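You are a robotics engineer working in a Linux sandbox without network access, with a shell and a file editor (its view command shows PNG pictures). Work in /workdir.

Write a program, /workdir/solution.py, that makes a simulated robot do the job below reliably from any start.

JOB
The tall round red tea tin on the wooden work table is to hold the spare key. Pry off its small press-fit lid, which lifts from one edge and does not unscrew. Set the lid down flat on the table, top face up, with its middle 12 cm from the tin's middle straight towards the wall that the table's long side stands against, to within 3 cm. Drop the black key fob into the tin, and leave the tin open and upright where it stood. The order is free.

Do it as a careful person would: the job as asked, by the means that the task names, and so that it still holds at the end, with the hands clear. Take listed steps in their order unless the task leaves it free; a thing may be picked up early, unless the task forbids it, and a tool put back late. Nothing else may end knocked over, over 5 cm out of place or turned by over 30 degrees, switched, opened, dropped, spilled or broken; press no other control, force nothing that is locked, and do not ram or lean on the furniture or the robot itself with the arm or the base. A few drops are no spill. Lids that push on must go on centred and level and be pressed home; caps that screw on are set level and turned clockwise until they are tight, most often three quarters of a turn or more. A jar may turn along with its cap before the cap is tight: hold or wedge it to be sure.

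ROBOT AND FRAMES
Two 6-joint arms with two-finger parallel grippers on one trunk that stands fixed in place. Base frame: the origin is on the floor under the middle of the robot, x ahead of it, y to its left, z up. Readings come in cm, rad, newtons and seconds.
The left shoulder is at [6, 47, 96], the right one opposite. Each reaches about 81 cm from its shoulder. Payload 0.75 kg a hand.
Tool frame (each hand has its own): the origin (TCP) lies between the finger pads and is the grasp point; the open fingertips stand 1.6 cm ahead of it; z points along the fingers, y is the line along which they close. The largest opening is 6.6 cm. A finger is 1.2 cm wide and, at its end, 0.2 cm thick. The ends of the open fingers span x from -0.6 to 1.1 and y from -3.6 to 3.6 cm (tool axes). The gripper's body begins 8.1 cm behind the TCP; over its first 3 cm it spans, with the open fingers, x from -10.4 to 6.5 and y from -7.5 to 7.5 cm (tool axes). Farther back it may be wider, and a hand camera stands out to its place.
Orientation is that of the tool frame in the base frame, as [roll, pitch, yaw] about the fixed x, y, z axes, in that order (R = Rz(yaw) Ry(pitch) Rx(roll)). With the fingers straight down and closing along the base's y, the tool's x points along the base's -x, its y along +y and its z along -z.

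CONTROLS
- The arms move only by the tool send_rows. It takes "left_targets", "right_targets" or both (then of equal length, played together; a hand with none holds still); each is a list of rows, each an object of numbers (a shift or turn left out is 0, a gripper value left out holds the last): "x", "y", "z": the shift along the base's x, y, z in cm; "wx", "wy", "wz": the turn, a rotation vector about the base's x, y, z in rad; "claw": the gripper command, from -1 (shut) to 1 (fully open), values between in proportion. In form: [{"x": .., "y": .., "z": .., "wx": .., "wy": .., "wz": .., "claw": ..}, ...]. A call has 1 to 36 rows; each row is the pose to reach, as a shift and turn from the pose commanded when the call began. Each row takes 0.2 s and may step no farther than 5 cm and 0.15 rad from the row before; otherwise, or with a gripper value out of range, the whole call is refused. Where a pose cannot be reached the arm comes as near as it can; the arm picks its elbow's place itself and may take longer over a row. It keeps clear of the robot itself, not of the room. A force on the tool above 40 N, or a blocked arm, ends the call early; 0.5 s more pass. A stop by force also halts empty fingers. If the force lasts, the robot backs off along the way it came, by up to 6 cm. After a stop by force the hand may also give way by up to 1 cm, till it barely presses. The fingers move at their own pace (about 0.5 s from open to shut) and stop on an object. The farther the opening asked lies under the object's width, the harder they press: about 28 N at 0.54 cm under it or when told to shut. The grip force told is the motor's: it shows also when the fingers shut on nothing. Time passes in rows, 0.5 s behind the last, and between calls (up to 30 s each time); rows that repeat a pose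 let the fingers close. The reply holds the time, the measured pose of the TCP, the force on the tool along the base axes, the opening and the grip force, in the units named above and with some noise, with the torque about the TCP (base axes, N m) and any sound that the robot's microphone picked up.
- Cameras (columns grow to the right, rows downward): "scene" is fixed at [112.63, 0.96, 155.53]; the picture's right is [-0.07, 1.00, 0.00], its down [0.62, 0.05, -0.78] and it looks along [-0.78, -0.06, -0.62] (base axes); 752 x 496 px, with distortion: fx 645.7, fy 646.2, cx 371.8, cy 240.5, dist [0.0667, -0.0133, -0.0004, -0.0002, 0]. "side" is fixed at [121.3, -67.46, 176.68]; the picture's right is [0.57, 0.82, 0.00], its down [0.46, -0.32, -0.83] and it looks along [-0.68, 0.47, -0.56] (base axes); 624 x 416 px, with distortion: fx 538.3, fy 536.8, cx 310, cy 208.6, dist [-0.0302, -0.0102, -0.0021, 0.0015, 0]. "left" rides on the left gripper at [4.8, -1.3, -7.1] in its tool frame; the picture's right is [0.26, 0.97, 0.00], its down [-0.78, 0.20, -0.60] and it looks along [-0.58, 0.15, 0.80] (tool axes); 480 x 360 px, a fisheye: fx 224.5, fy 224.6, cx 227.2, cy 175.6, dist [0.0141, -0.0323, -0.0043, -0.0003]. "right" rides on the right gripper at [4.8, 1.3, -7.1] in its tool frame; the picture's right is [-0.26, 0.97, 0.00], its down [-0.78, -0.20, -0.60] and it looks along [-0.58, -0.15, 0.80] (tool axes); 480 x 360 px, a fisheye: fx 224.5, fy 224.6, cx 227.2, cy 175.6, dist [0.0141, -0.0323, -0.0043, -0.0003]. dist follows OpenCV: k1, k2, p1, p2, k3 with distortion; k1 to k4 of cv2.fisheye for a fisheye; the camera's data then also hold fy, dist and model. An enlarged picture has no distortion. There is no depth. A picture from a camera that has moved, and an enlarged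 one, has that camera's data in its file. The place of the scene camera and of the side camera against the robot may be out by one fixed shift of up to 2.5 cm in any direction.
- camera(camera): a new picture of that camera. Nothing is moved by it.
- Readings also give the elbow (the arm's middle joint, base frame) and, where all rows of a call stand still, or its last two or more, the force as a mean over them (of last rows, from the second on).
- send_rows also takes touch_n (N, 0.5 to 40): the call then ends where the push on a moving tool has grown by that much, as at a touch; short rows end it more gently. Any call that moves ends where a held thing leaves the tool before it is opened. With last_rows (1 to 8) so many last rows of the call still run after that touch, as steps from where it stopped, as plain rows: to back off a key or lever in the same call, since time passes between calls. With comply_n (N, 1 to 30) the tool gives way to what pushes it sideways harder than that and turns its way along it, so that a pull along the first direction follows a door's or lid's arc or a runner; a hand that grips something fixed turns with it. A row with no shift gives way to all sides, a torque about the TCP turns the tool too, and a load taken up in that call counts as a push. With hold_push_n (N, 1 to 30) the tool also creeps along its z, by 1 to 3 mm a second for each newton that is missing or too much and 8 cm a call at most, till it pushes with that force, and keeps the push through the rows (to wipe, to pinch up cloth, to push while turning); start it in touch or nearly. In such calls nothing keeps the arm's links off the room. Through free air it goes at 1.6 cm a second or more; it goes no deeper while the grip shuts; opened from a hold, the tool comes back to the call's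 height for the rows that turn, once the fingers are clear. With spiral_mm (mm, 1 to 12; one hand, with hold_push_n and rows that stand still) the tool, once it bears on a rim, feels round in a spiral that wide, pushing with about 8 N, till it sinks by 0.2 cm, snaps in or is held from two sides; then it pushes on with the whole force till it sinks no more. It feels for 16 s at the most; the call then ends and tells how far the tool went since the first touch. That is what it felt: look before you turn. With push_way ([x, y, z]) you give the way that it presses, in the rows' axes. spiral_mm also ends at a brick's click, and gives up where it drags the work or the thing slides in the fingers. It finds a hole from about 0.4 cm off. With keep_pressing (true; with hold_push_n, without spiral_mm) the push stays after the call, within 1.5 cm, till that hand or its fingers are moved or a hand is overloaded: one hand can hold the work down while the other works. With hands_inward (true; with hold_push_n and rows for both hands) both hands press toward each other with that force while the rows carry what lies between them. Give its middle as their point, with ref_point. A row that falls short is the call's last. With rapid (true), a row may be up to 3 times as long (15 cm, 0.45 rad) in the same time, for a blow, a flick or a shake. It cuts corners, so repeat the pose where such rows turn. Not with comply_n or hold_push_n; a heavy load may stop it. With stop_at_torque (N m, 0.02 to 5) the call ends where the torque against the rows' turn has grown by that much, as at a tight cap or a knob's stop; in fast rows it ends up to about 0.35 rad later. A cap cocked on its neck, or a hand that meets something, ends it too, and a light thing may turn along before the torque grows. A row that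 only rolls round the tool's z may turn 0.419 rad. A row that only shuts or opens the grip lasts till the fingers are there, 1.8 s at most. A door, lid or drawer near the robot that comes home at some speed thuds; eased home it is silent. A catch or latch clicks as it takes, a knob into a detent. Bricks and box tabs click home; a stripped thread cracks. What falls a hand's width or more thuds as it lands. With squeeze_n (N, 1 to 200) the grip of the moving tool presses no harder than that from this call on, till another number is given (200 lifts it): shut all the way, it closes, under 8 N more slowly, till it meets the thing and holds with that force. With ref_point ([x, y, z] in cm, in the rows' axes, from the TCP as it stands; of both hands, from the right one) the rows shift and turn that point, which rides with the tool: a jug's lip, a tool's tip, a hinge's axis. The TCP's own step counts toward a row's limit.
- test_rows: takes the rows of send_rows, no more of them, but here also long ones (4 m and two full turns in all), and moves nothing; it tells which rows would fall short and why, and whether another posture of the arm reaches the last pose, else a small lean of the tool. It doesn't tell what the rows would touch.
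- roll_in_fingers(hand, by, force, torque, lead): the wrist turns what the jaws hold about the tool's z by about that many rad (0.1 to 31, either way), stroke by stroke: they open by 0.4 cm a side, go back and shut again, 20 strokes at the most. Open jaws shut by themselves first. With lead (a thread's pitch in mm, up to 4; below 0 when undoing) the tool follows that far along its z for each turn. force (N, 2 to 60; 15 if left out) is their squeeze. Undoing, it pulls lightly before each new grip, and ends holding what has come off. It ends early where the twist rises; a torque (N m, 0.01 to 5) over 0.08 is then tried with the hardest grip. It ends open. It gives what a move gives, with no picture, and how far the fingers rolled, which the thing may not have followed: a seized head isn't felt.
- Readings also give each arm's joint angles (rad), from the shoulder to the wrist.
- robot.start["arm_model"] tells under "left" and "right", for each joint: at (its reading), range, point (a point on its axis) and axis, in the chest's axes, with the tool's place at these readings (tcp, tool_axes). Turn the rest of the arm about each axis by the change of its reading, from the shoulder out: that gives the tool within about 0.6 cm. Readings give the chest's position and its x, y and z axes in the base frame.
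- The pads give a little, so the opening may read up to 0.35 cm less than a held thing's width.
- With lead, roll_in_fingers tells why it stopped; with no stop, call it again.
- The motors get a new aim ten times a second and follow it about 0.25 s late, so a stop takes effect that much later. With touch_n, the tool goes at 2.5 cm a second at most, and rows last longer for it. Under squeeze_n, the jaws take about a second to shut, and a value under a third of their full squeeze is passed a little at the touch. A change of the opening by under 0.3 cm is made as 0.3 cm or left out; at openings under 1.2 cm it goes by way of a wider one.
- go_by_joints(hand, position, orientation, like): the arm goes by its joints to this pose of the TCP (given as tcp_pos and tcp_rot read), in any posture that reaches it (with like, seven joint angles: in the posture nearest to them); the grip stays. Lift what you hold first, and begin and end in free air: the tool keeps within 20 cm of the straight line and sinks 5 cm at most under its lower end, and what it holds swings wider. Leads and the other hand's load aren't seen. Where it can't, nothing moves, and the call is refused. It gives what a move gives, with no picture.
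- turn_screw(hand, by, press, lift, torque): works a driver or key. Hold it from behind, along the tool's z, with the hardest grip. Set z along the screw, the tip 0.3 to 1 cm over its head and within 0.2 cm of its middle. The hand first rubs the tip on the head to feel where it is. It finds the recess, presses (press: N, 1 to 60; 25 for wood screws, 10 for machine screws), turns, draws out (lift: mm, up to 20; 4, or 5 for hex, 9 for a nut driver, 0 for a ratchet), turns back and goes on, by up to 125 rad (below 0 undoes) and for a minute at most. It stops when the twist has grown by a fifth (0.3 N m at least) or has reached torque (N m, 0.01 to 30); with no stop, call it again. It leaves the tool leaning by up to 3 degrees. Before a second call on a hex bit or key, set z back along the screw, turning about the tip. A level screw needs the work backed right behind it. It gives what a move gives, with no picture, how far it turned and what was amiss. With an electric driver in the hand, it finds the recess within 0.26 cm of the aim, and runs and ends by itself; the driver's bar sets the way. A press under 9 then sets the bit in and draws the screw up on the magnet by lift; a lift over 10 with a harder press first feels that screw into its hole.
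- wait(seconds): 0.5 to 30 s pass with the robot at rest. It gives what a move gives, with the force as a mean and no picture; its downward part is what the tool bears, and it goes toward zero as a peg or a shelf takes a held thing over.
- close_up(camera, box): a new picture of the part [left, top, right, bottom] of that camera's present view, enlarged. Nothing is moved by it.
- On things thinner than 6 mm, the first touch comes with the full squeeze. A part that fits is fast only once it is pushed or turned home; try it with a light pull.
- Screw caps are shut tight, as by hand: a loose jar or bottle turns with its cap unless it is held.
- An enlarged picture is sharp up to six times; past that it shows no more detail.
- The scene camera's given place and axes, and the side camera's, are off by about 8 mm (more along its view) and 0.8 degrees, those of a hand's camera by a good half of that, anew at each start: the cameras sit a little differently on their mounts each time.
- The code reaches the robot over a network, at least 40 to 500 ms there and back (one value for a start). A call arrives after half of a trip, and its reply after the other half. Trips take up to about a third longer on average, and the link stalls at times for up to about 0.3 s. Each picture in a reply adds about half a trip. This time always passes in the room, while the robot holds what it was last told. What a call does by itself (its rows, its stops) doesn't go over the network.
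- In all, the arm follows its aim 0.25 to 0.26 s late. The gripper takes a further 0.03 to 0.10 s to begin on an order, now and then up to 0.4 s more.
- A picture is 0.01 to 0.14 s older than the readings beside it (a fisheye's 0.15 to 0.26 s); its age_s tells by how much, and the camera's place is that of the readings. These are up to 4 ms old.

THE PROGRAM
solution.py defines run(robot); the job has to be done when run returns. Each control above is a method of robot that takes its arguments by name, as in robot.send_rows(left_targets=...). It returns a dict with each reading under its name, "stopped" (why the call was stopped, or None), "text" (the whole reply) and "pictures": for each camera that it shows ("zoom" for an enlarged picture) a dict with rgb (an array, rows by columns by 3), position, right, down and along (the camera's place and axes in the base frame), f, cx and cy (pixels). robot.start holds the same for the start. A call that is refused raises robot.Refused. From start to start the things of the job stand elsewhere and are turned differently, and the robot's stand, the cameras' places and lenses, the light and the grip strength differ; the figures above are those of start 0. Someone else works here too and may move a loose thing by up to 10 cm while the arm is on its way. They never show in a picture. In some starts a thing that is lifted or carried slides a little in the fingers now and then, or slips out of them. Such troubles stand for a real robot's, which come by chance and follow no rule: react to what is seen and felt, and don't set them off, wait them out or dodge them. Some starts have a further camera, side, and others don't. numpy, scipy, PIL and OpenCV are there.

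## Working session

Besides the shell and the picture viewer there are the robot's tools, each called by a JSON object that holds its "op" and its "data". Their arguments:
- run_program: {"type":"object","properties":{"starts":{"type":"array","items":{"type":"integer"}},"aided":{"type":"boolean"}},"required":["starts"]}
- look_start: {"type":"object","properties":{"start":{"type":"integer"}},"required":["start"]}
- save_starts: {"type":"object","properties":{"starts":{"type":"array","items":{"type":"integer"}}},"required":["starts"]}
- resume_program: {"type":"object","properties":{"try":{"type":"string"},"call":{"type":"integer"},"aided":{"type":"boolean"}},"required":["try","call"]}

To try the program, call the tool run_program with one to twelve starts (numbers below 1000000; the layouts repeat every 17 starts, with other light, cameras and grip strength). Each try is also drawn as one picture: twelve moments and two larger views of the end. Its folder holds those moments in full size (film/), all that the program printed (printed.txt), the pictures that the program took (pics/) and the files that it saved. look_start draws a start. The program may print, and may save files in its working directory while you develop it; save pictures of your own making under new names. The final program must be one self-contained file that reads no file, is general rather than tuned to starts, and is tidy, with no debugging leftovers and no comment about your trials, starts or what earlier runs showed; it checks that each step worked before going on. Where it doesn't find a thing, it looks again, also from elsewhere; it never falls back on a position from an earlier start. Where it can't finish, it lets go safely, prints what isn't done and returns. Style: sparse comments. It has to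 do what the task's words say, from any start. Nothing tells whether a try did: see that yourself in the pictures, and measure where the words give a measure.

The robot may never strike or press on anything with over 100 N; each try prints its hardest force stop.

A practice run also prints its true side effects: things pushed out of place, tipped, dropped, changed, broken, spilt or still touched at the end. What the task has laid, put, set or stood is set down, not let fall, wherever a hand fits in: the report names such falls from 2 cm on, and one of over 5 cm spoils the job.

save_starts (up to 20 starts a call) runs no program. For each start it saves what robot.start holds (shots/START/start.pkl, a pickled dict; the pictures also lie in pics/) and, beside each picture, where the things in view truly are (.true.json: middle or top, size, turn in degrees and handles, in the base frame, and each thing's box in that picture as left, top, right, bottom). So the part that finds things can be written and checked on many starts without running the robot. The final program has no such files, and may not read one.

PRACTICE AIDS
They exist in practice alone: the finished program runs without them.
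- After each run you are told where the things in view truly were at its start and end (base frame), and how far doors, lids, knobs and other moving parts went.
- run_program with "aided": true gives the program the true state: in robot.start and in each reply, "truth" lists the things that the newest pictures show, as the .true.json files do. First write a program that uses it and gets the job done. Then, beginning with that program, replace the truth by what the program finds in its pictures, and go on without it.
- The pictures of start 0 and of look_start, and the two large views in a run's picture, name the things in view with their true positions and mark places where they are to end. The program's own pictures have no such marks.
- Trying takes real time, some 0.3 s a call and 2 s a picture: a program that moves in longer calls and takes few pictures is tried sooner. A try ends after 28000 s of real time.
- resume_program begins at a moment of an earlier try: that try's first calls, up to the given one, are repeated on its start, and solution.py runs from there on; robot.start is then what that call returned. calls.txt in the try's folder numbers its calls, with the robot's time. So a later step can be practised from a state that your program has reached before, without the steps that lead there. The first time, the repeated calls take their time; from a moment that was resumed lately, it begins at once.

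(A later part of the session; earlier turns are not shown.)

View /workdir/pics/all_scene.png

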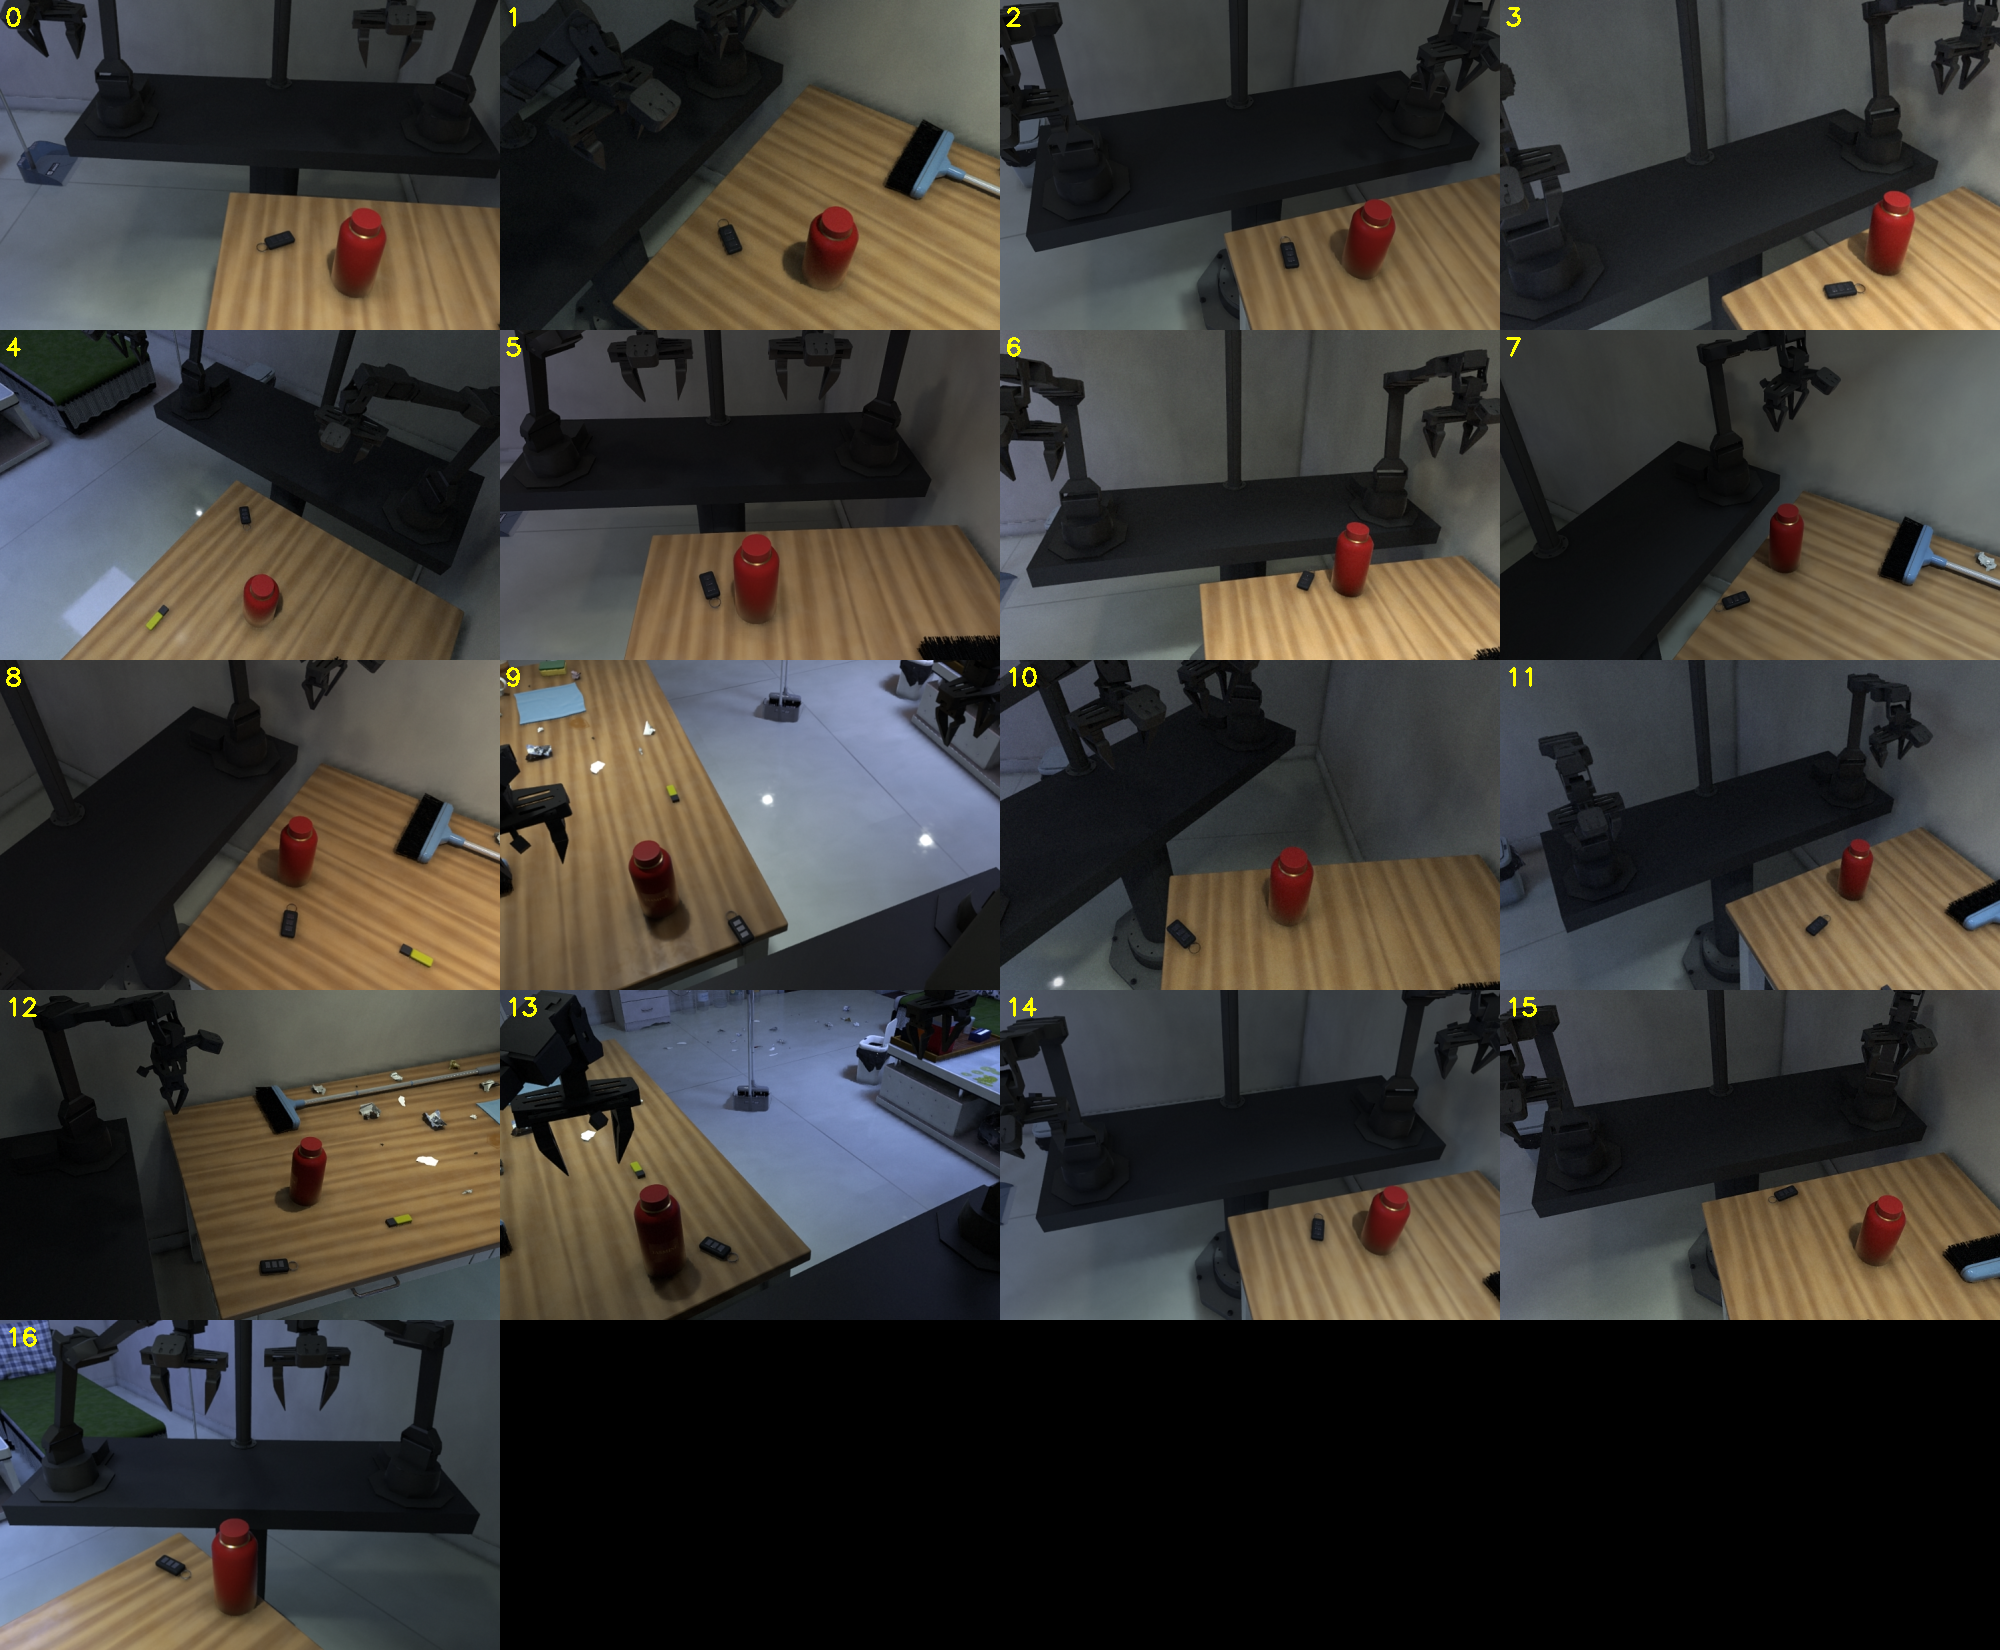

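View /workdir/pics/all_left.png

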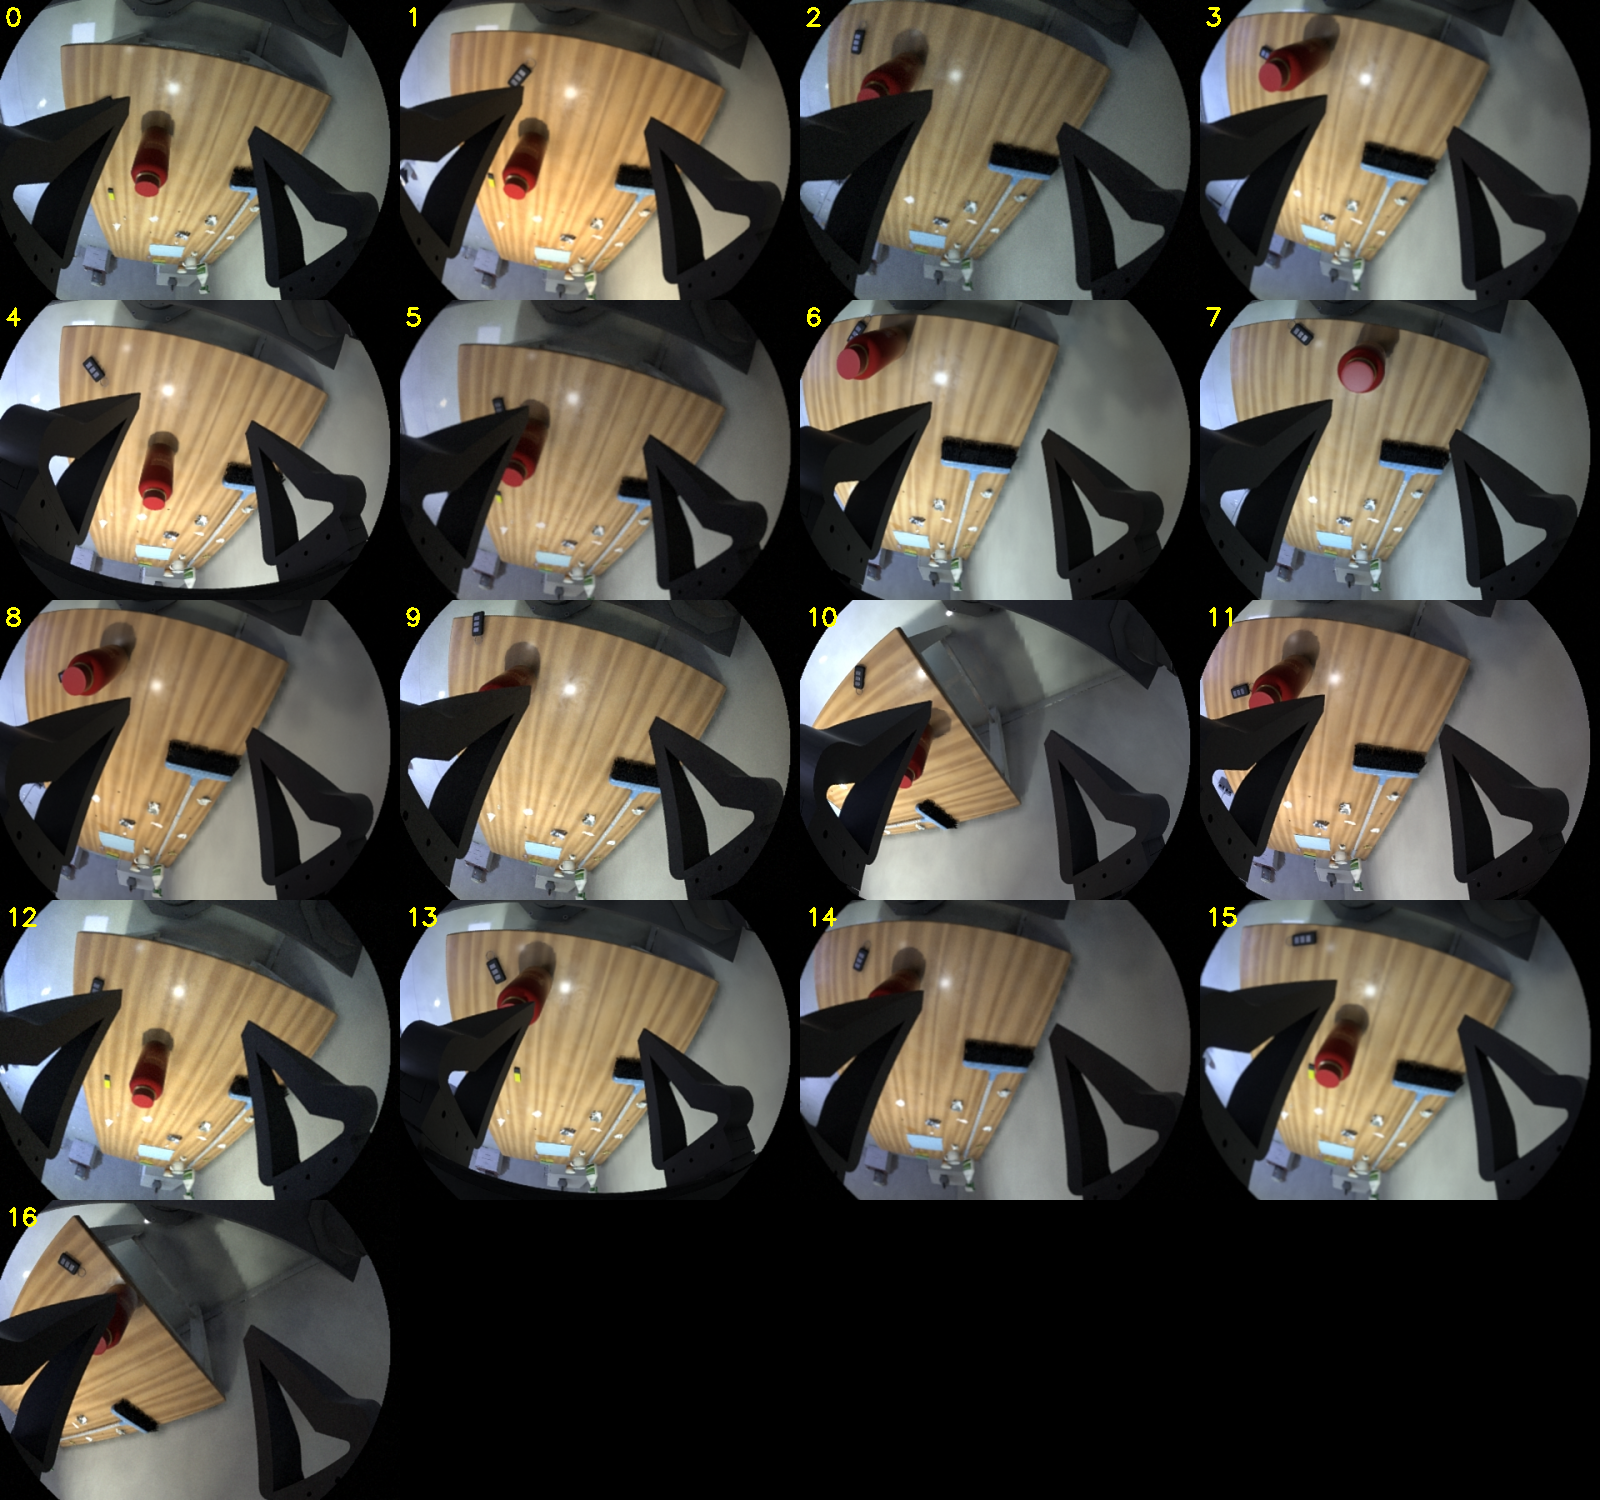

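View /workdir/pics/all_side.png

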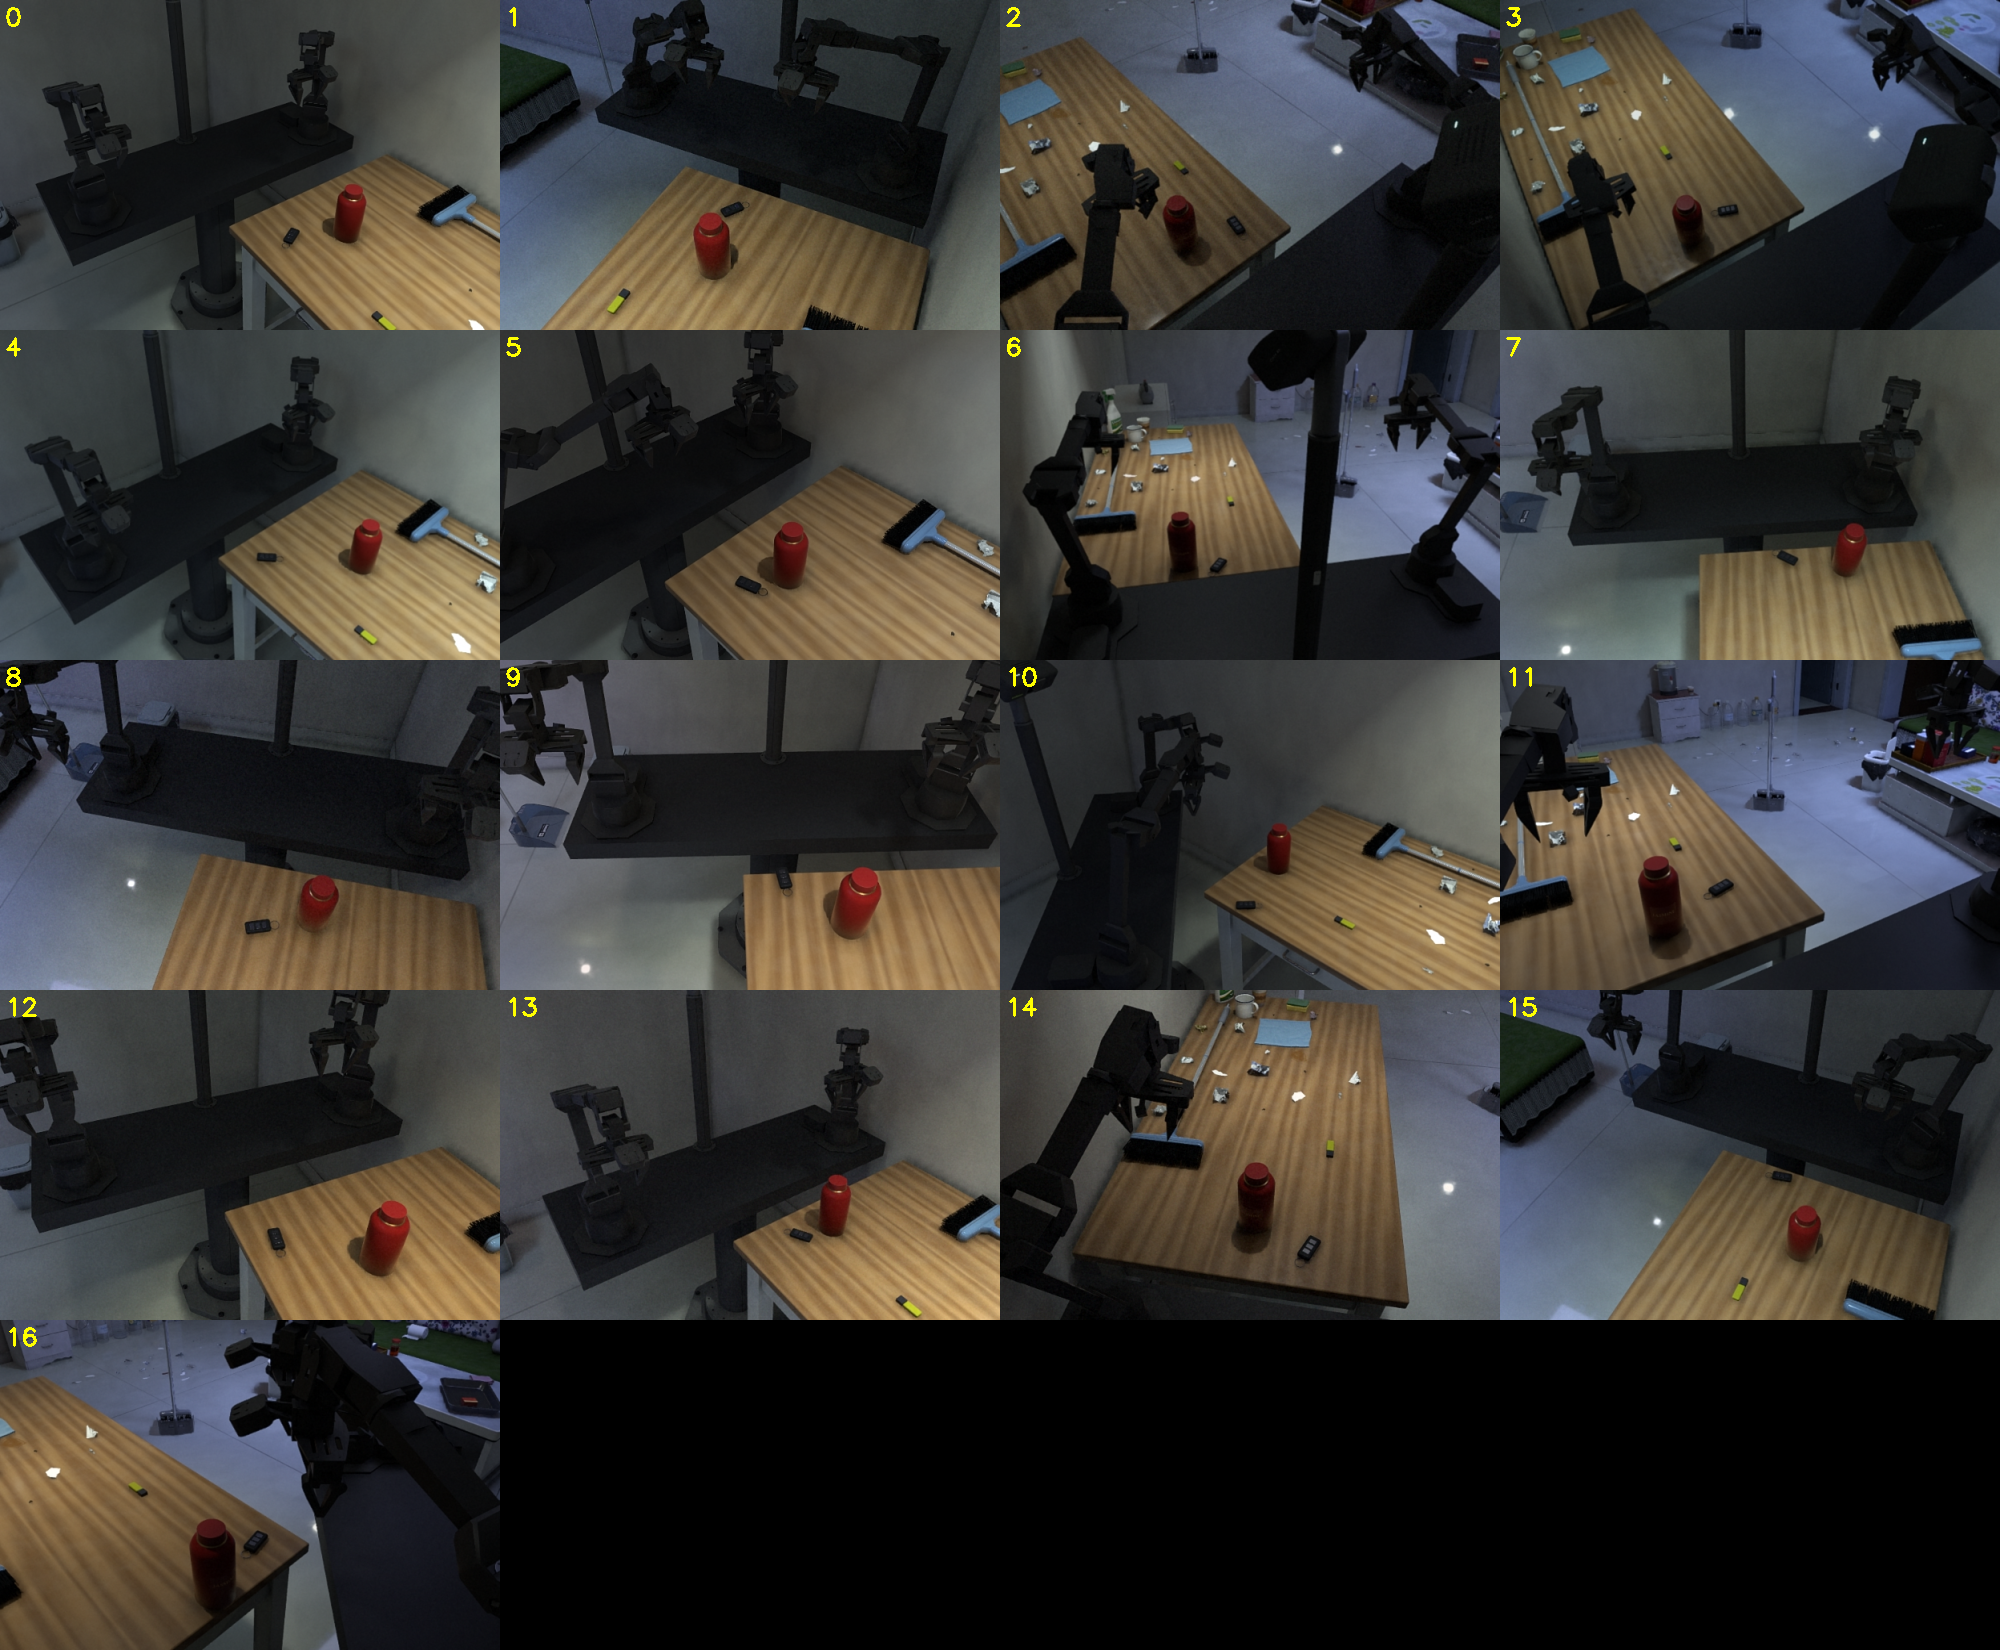

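{"op": "look_start", "data": {"start": 16}}

```text
time: 0.0
left_tcp_pos: [25.81, 13.09, 115.28]
left_tcp_rot: [3.135, -0.005, -3.141]
left_wrist_force: [0.4, -1.0, -0.4]
left_wrist_torque: [0.0, -0.01, -0.01]
left_opening: 6.6
left_grip_force: 0.0
left_joint angles: [1.042, 0.19, 0.0, 1.009, 0.002, 1.953, 1.04]
left_elbow: [11.8, 37.11, 124.3]
right_tcp_pos: [27.62, -8.99, 115.18]
right_tcp_rot: [-3.131, -0.007, 3.141]
right_wrist_force: [0.9, 0.4, 0.0]
right_wrist_torque: [-0.04, 0.0, 0.02]
right_opening: 6.6
right_grip_force: 0.1
right_joint angles: [1.052, 0.412, 0.0, 0.67, 0.002, 2.072, 1.054]
right_elbow: [14.61, -31.8, 121.1]
chest position: [0.01, -0.01, 96.01]
chest axes: [[1.0, 0.0, 0.0], [0.0, 1.0, 0.0], [0.0, 0.0, 1.0]]
pictures: runs/002_start16/pics/000_scene.png, runs/002_start16/pics/000_right.png, runs/002_start16/pics/000_left.png, runs/002_start16/pics/000_side.png
```

View /workdir/runs/002_start16/pics/000_scene.png

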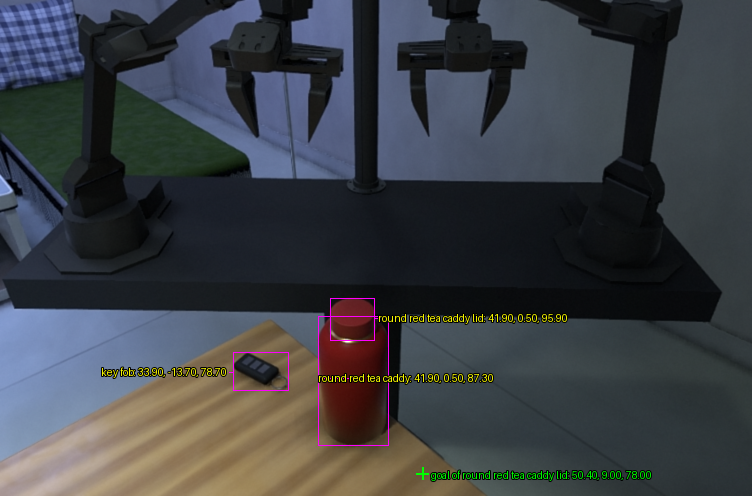

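View /workdir/runs/002_start16/pics/000_left.png

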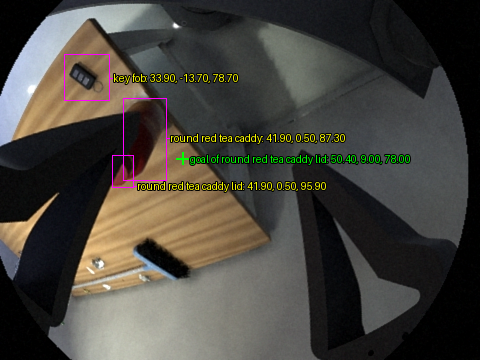

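```bash
mkdir -p /workdir/dev && cd /workdir/dev && cat > lib0.py <<'E'
import time
import numpy as np
import cv2
from scipy.spatial.transform import Rotation as Rot

def rv(v): return Rot.from_rotvec(v).as_matrix()
def tool(az, tilt, flip=False):
    """fingers lean by tilt from straight down towards azimuth az"""
    z=np.array([np.sin(tilt)*np.cos(az),np.sin(tilt)*np.sin(az),-np.cos(tilt)])
    y=np.array([-np.sin(az),np.cos(az),0.])*(-1 if flip else 1)
    return np.column_stack([np.cross(y,z),y,z])

class Bot:
    def __init__(s,robot):
        s.r=robot; s.last=robot.start
    def pose(s,h):
        return np.array(s.last[h+'_tcp_pos'],float), Rot.from_euler('xyz',s.last[h+'_tcp_rot']).as_matrix()
    def show(s,h,tag=''):
        l=s.last
        print(tag,'t',l['time'],'p',l[h+'_tcp_pos'],'r',l[h+'_tcp_rot'],'F',l[h+'_wrist_force'],'T',l[h+'_wrist_torque'],'o',l[h+'_opening'],l[h+'_grip_force'],'stop',l['stopped'],list(l.get('pictures',{})))
        extra=[x for x in l['text'].split('\n') if not x.startswith(('left_','right_','chest','time'))]
        if extra: print('     ',extra)
        for t in l.get('truth',[]) or []:
            if 'centre' in t: print('       ',t['name'],t['centre'],t['yaw'],t['tilt'])
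    def rows(s,h,dp,dw=(0,0,0),claw=None,step=2.,turn=.1,hold=1,**kw):
        dp=np.array(dp,float);dw=np.array(dw,float)
        n=int(max(1,np.ceil(np.linalg.norm(dp)/step),np.ceil(np.linalg.norm(dw)/turn)))
        rows=[]
        for i in list(range(1,n+1))+[n]*hold:
            a=dp*i/n;w=dw*i/n
            r=dict(x=a[0],y=a[1],z=a[2],wx=w[0],wy=w[1],wz=w[2])
            if claw is not None:r['claw']=claw
            rows.append({k:float(v) for k,v in r.items()})
        s.last=s.r.send_rows(**{h+'_targets':rows},**kw)
        return s.last
    def goto(s,h,p,R=None,**kw):
        p0,R0=s.pose(h)
        dw=np.zeros(3) if R is None else Rot.from_matrix(R@R0.T).as_rotvec()
        return s.rows(h,np.array(p)-p0,dw,**kw)
def truth(rep,name):
    for t in rep['truth']:
        if t['name']==name: return t
def project(pic,P):
    P=np.atleast_2d(P)-pic['position']
    c=np.column_stack([P@pic['right'],P@pic['down'],P@pic['along']])
    return np.column_stack([pic['f']*c[:,0]/c[:,2]+pic['cx'],pic['f']*c[:,1]/c[:,2]+pic['cy']])
E
cat > e1.py <<'E'
def run(robot):
    b=Bot(robot)
    lid=np.array(truth(robot.start,'round red tea caddy lid')['centre'])
    fob=np.array(truth(robot.start,'key fob')['centre'])
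    sc=robot.start['pictures']['scene']
    for P,w in ((lid-[0,0,8],110),(lid,45),(fob,50)):
        u,v=project(sc,P)[0]
        r=robot.close_up(camera='scene',box=[int(u-w),int(v-w),int(u+w),int(v+w)])
        print({k:(v if k!='rgb' else v.shape) for k,v in r['pictures']['zoom'].items()})
    print(r.keys())
    az=np.arctan2(lid[1]-47,lid[0]-6)
    R=tool(az,0.2)
    b.goto('left',lid+[0,0,12],R); b.show('left','above'); print(b.last['text'])
    b.goto('left',lid+[0,0,6],R); b.show('left','above2')
    b.goto('left',lid+[0,0,3.5],R); b.show('left','above3')
    b.goto('left',lid+[0,0,0.6],R,step=1); b.show('left','at')
    b.rows('left',[0,0,0],claw=-1,hold=3); b.show('left','shut')
    b.rows('left',[0,0,1],step=.3); b.show('left','up1')
    b.rows('left',[0,0,1],step=.3); b.show('left','up2')
    b.rows('left',[0,0,1],step=.3); b.show('left','up3')
    b.last=robot.wait(seconds=1); b.show('left','wait')
    b.rows('left',[0,0,-3],step=.3); b.show('left','down')
E
cat lib0.py e1.py > ../solution.py
```

```text
(no output)
```

{"op": "run_program", "data": {"starts": [2], "aided": true}}

```text
start 2: the program crashed; ended at 3 s after 4 calls; force stops 0; side effects: none; picture: runs/003_start2/film.png
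truly, at the start (base frame, cm): round red tea caddy middle [42.1, 12.1, 87.3], turned -180.0 degrees; round red tea caddy lid middle [42.1, 12.1, 95.9], turned -180.0 degrees; work table top [100.0, 35.5, 78.0], turned -180.0 degrees; key fob middle [34.8, -3.0, 78.7], turned 172.0 degrees; round caddy top [42.1, 12.1, 78.4], turned -180.0 degrees
truly, at the end (base frame, cm): round red tea caddy middle [42.1, 12.1, 87.3], turned -180.0 degrees; round red tea caddy lid middle [42.1, 12.1, 95.9], turned -180.0 degrees; work table top [100.0, 35.5, 78.0], turned -180.0 degrees; key fob middle [34.8, -3.0, 78.7], turned 172.0 degrees; round caddy top [42.1, 12.1, 78.4], turned -180.0 degrees; small highlighter middle [67.6, -4.0, 78.6], turned -180.0 degrees; bristles middle [60.6, 42.4, 81.0], turned to -0.9 degrees (shut -50.0, open 50.0)
truly, parts that move: bristles turns from -50 (shut) to 50 (open) degrees: -0.9 at the start, -0.9 to -0.9 on the way, -0.9 at the end
{'position': array([ 86.94, -28.49, 161.3 ]), 'right': array([0.2719, 0.9623, 0.    ]), 'down': array([ 0.6417, -0.1813, -0.7453]), 'along': array([-0.7172,  0.2026, -0.6668]), 'f': 1438.4, 'cx': -50.6, 'cy': -46.4, 'age_s': 0.108, 'rgb': (497, 752, 3)}
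{'position': array([ 86.94, -28.49, 161.3 ]), 'right': array([0.2719, 0.9623, 0.    ]), 'down': array([ 0.6417, -0.1813, -0.7453]), 'along': array([-0.7172,  0.2026, -0.6668]), 'f': 3501.1, 'cx': -732.7, 'cy': -272.4, 'age_s': 0.118, 'rgb': (497, 752, 3)}
{'position': array([ 86.94, -28.49, 161.3 ]), 'right': array([0.2719, 0.9623, 0.    ]), 'down': array([ 0.6417, -0.1813, -0.7453]), 'along': array([-0.7172,  0.2026, -0.6668]), 'f': 3161.7, 'cx': 44.8, 'cy': -507.4, 'age_s': 0.128, 'rgb': (497, 752, 3)}
dict_keys(['stopped', 'text', '5.02 times; it has an f, cx and cy of its own', 'truth', 'pictures'])
above t 3.3 p [41.96, 12.14, 107.59] r [-3.133, 0.192, 2.377] F [-15.6, 15.6, -10.8] T [-0.25, -0.14, 0.02] o 6.6 0.0 stop None []
      ["left joints allow a turn about the tool's z of: [2.967, -2.967]"]
        round red tea caddy [42.1, 12.1, 87.3] -180.0 0
        round red tea caddy lid [42.1, 12.1, 95.9] -180.0 0
        key fob [34.8, -3.0, 78.7] 172.0 0
        small highlighter [67.6, -4.0, 78.6] -180.0 0
Traceback (most recent call last):
  File "solution.py", line 59, in run
    b.goto('left',lid+[0,0,12],R); b.show('left','above'); print(b.last['text'])
                                   ~~~~~~^^^^^^^^^^^^^^^^
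  File "solution.py", line 24, in show
    if 'centre' in t: print('       ',t['name'],t['centre'],t['yaw'],t['tilt'])
                                                            ~^^^^^^^
KeyError: 'yaw'
```

```bash
cd /workdir; ls runs/003_start2 runs/003_start2/*/; cat runs/003_start2/calls.txt; python3 -c "
import cv2,glob,numpy as np
f=sorted(glob.glob('runs/003_start2/pics/*zoom*.png'));print(f)
ims=[cv2.imread(x)[:,100:652] for x in f]
cv2.imwrite('pics/t.png',np.hstack(ims))"
```

```text
runs/003_start2:
calls.txt
film
film.png
pics
printed.txt
solution.py

runs/003_start2/film/:
00_0s.png
01_0s.png
02_0s.png
03_0s.png
04_0s.png
05_0s.png
06_3s.png
07_3s.png
08_3s.png
09_3s.png
10_3s.png
11_3s.png

runs/003_start2/pics/:
000_left.json
000_left.png
000_right.json
000_right.png
000_scene.json
000_scene.png
000_side.json
000_side.png
001_zoom.json
001_zoom.png
002_zoom.json
002_zoom.png
003_zoom.json
003_zoom.png
1 0.1 s close_up
2 0.2 s close_up
3 0.3 s close_up
4 3.3 s send_rows
['runs/003_start2/pics/001_zoom.png', 'runs/003_start2/pics/002_zoom.png', 'runs/003_start2/pics/003_zoom.png']
```

View /workdir/pics/t.png

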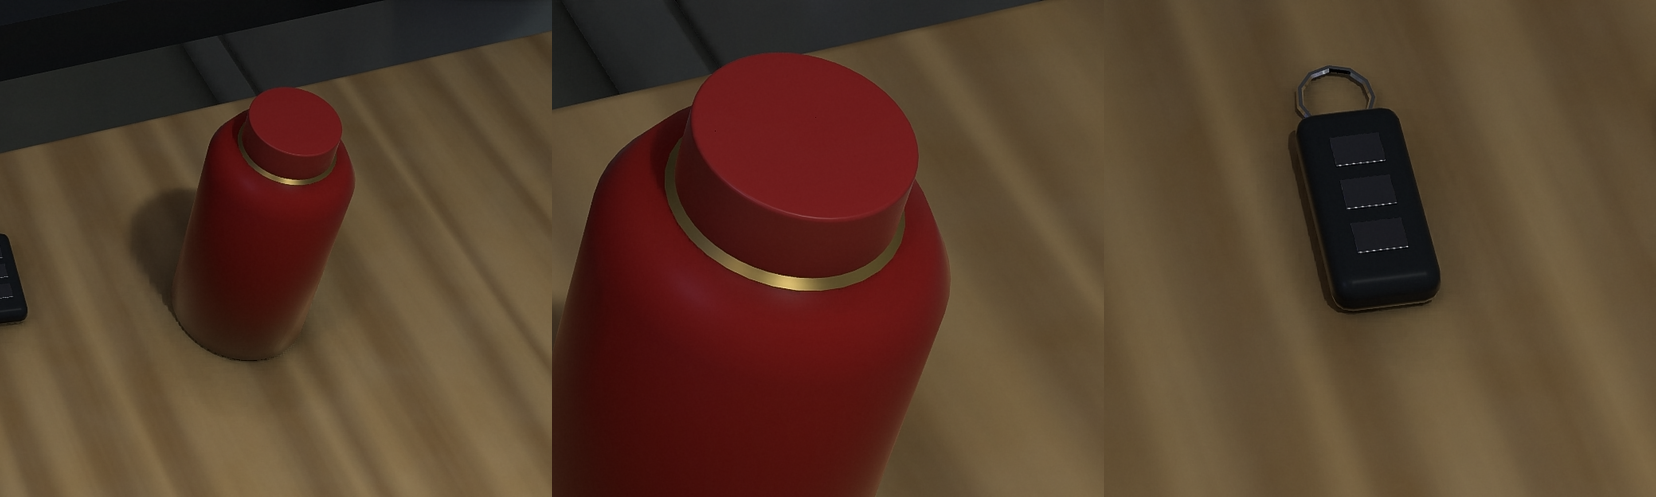

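```bash
cd /workdir/dev && python3 - <<'E'
s=open('lib0.py').read()
s=s.replace("""            if 'centre' in t: print('       ',t['name'],t['centre'],t['yaw'],t['tilt'])""","""            if 'centre' in t and ('caddy' in t['name'] or 'fob' in t['name']): print('       ',t['name'][-9:],t['centre'],t.get('yaw'),t.get('tilt'),end='')
        print()""")
s=s.replace("x.startswith(('left_','right_','chest','time'))","x.startswith(('left_','right_','chest','time','left joints','right joints'))")
open('lib0.py','w').write(s)
E
cat > e1.py <<'E'
def run(robot):
    b=Bot(robot)
    lid=np.array(truth(robot.start,'round red tea caddy lid')['centre'])
    az=np.arctan2(lid[1]-47,lid[0]-6)
    R=tool(az,0.2)
    b.goto('left',lid+[0,0,12],R); b.show('left','above'); print(b.last['text'])
    r=robot.camera(camera='left'); print(r['text'], r.keys())
    b.goto('left',lid+[0,0,6],R); b.show('left','above2')
    robot.camera(camera='left')
    b.goto('left',lid+[0,0,3.5],R); b.show('left','above3')
    robot.camera(camera='left')
    b.goto('left',lid+[0,0,0.6],R,step=1); b.show('left','at')
    robot.camera(camera='left')
    b.rows('left',[0,0,0],claw=-1,hold=3); b.show('left','shut')
    robot.camera(camera='left')
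    b.rows('left',[0,0,1],step=.3); b.show('left','up1')
    b.rows('left',[0,0,1],step=.3); b.show('left','up2')
    b.rows('left',[0,0,1],step=.3); b.show('left','up3')
    robot.camera(camera='left')
    b.last=robot.wait(seconds=1); b.show('left','wait'); print(b.last['text'])
    b.rows('left',[0,0,-3],step=.3); b.show('left','down')
E
cat lib0.py e1.py > ../solution.py
```

```text
(no output)
```

{"op": "run_program", "data": {"starts": [2], "aided": true}}

```text
start 2: the program ran to its end; ended at 18 s after 16 calls; force stops 0; side effects: round caddy/cap is still touched; picture: runs/004_start2/film.png
truly, at the start (base frame, cm): round red tea caddy middle [42.1, 12.1, 87.3], turned -180.0 degrees; round red tea caddy lid middle [42.1, 12.1, 95.9], turned -180.0 degrees; work table top [100.0, 35.5, 78.0], turned -180.0 degrees; key fob middle [34.8, -3.0, 78.7], turned 172.0 degrees; round caddy top [42.1, 12.1, 78.4], turned -180.0 degrees
truly, at the end (base frame, cm): round red tea caddy middle [42.0, 12.1, 87.4], turned 180.0 degrees; round red tea caddy lid middle [41.9, 12.1, 96.0], turned 180.0 degrees; work table top [100.0, 35.5, 78.0], turned -180.0 degrees; key fob middle [34.8, -3.0, 78.7], turned 172.0 degrees; round caddy top [42.1, 12.0, 78.5], turned 180.0 degrees; small highlighter middle [67.6, -4.0, 78.6], turned -180.0 degrees; bristles middle [60.6, 42.4, 81.0], turned to -0.9 degrees (shut -50.0, open 50.0); left work table drawer middle [65.7, 5.6, 66.2], slid to 0.0 (shut 0.0, open 33.0); bristles middle [60.6, 42.4, 79.0], turned to 0.0 degrees (shut -50.0, open 50.0); bristles middle [60.6, 48.1, 81.0], turned to -0.9 degrees (shut -50.0, open 50.0); bristles middle [60.6, 48.1, 79.0], turned to 0.0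 degrees (shut -50.0, open 50.0)
truly, parts that move: bristles turns from -50 (shut) to 50 (open) degrees: -0.9 at the start, -0.9 to -0.9 on the way, -0.9 at the end; bristles turns from -50 (shut) to 50 (open) degrees: -0.9 at the start, -0.9 to -0.9 on the way, -0.9 at the end; bristles turns from -50 (shut) to 50 (open) degrees: 0 at the start, 0 to 0 on the way, 0 at the end; left work table drawer slides from 0 (shut) to 330 (open) mm: 0 at the start, 0 to 0 on the way, 0 at the end; bristles turns from -50 (shut) to 50 (open) degrees: -0.9 at the start, -0.9 to -0.9 on the way, -0.9 at the end; bristles turns from -50 (shut) to 50 (open) degrees: 0 at the start, 0 to 0 on the way, 0 at the end
16, 0.37, -0.03] o 6.6 0.2 stop None []
        tea caddy [42.1, 12.1, 87.3] -180.0 0        caddy lid [42.1, 12.1, 95.9] -180.0 0        key fob [34.8, -3.0, 78.7] 172.0 0
shut t 8.8 p [42.04, 12.29, 97.04] r [3.138, 0.206, 2.37] F [5.2, -4.6, -1.1] T [-0.1, -0.25, -0.03] o 5.3 32.9 stop None []
        tea caddy [42.1, 12.1, 87.3] -180.0 0        caddy lid [42.0, 12.1, 95.9] -180.0 0        key fob [34.8, -3.0, 78.7] 172.0 0
up1 t 10.5 p [41.88, 12.4, 97.35] r [3.138, 0.192, 2.372] F [-4.3, 5.7, -9.1] T [-0.31, -0.19, 0.02] o 5.3 32.6 stop None []
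        tea caddy [41.9, 12.3, 87.6] -180.0 0        caddy lid [41.9, 12.2, 96.2] -180.0 0        key fob [34.8, -3.0, 78.7] 172.0 0
up2 t 12.1 p [41.87, 12.39, 98.13] r [3.138, 0.187, 2.372] F [-2.9, 3.0, -10.6] T [-0.27, -0.2, -0.01] o 5.3 33.0 stop None []
        tea caddy [41.9, 12.3, 88.4] -180.0 0        caddy lid [41.9, 12.2, 97.0] -180.0 0        key fob [34.8, -3.0, 78.7] 172.0 0
up3 t 13.6 p [41.89, 12.37, 98.99] r [3.138, 0.185, 2.372] F [-2.4, 1.1, -10.7] T [-0.29, -0.19, 0.01] o 5.3 32.7 stop None []
        tea caddy [41.9, 12.3, 89.3] -180.0 1        caddy lid [41.9, 12.2, 97.9] -180.0 1        key fob [34.8, -3.0, 78.7] 172.0 0
wait t 15.3 p [41.91, 12.34, 99.08] r [3.138, 0.187, 2.372] F [-1.4, 1.3, -9.0] T [-0.25, -0.13, 0.0] o 5.3 33.2 stop None []
        tea caddy [41.9, 12.3, 89.4] -180.0 1        caddy lid [41.9, 12.2, 98.0] -180.0 1        key fob [34.8, -3.0, 78.7] 172.0 0
time: 15.3
left_tcp_pos: [41.91, 12.34, 99.08]
left_tcp_rot: [3.138, 0.187, 2.372]
left_wrist_force: [-1.4, 1.3, -9.0]
left_mean force: [-1.28, 1.49, -9.6]
left_wrist_torque: [-0.25, -0.13, 0.0]
left_opening: 5.3
left_grip_force: 33.2
left_joint angles: [0.768, 0.368, 0.0, 1.307, -0.003, 1.281, -0.002]
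left_elbow: [17.8, 35.6, 121.8]
right_tcp_pos: [30.03, -47.03, 115.85]
right_tcp_rot: [-3.138, -0.007, -3.14]
right_wrist_force: [-1.0, -0.7, -0.3]
right_mean force: [-0.31, -0.38, -0.66]
right_wrist_torque: [0.02, -0.1, 0.09]
right_opening: 6.6
right_grip_force: 0.1
right_joint angles: [0.002, -0.335, 0.0, 1.583, -0.003, 1.902, -0.002]
right_elbow: [1.7, -47.0, 126.32]
chest position: [-0.01, 0.0, 96.0]
chest axes: [[1.0, 0.0, 0.0], [0.0, 1.0, 0.0], [0.0, 0.0, 1.0]]
down t 18.1 p [41.95, 12.29, 97.12] r [3.138, 0.206, 2.37] F [10.3, -10.9, 2.1] T [0.2, 0.33, -0.03] o 5.3 33.2 stop None []
        tea caddy [42.0, 12.1, 87.4] 180.0 1        caddy lid [41.9, 12.1, 96.0] 180.0 1        key fob [34.8, -3.0, 78.7] 172.0 0
```

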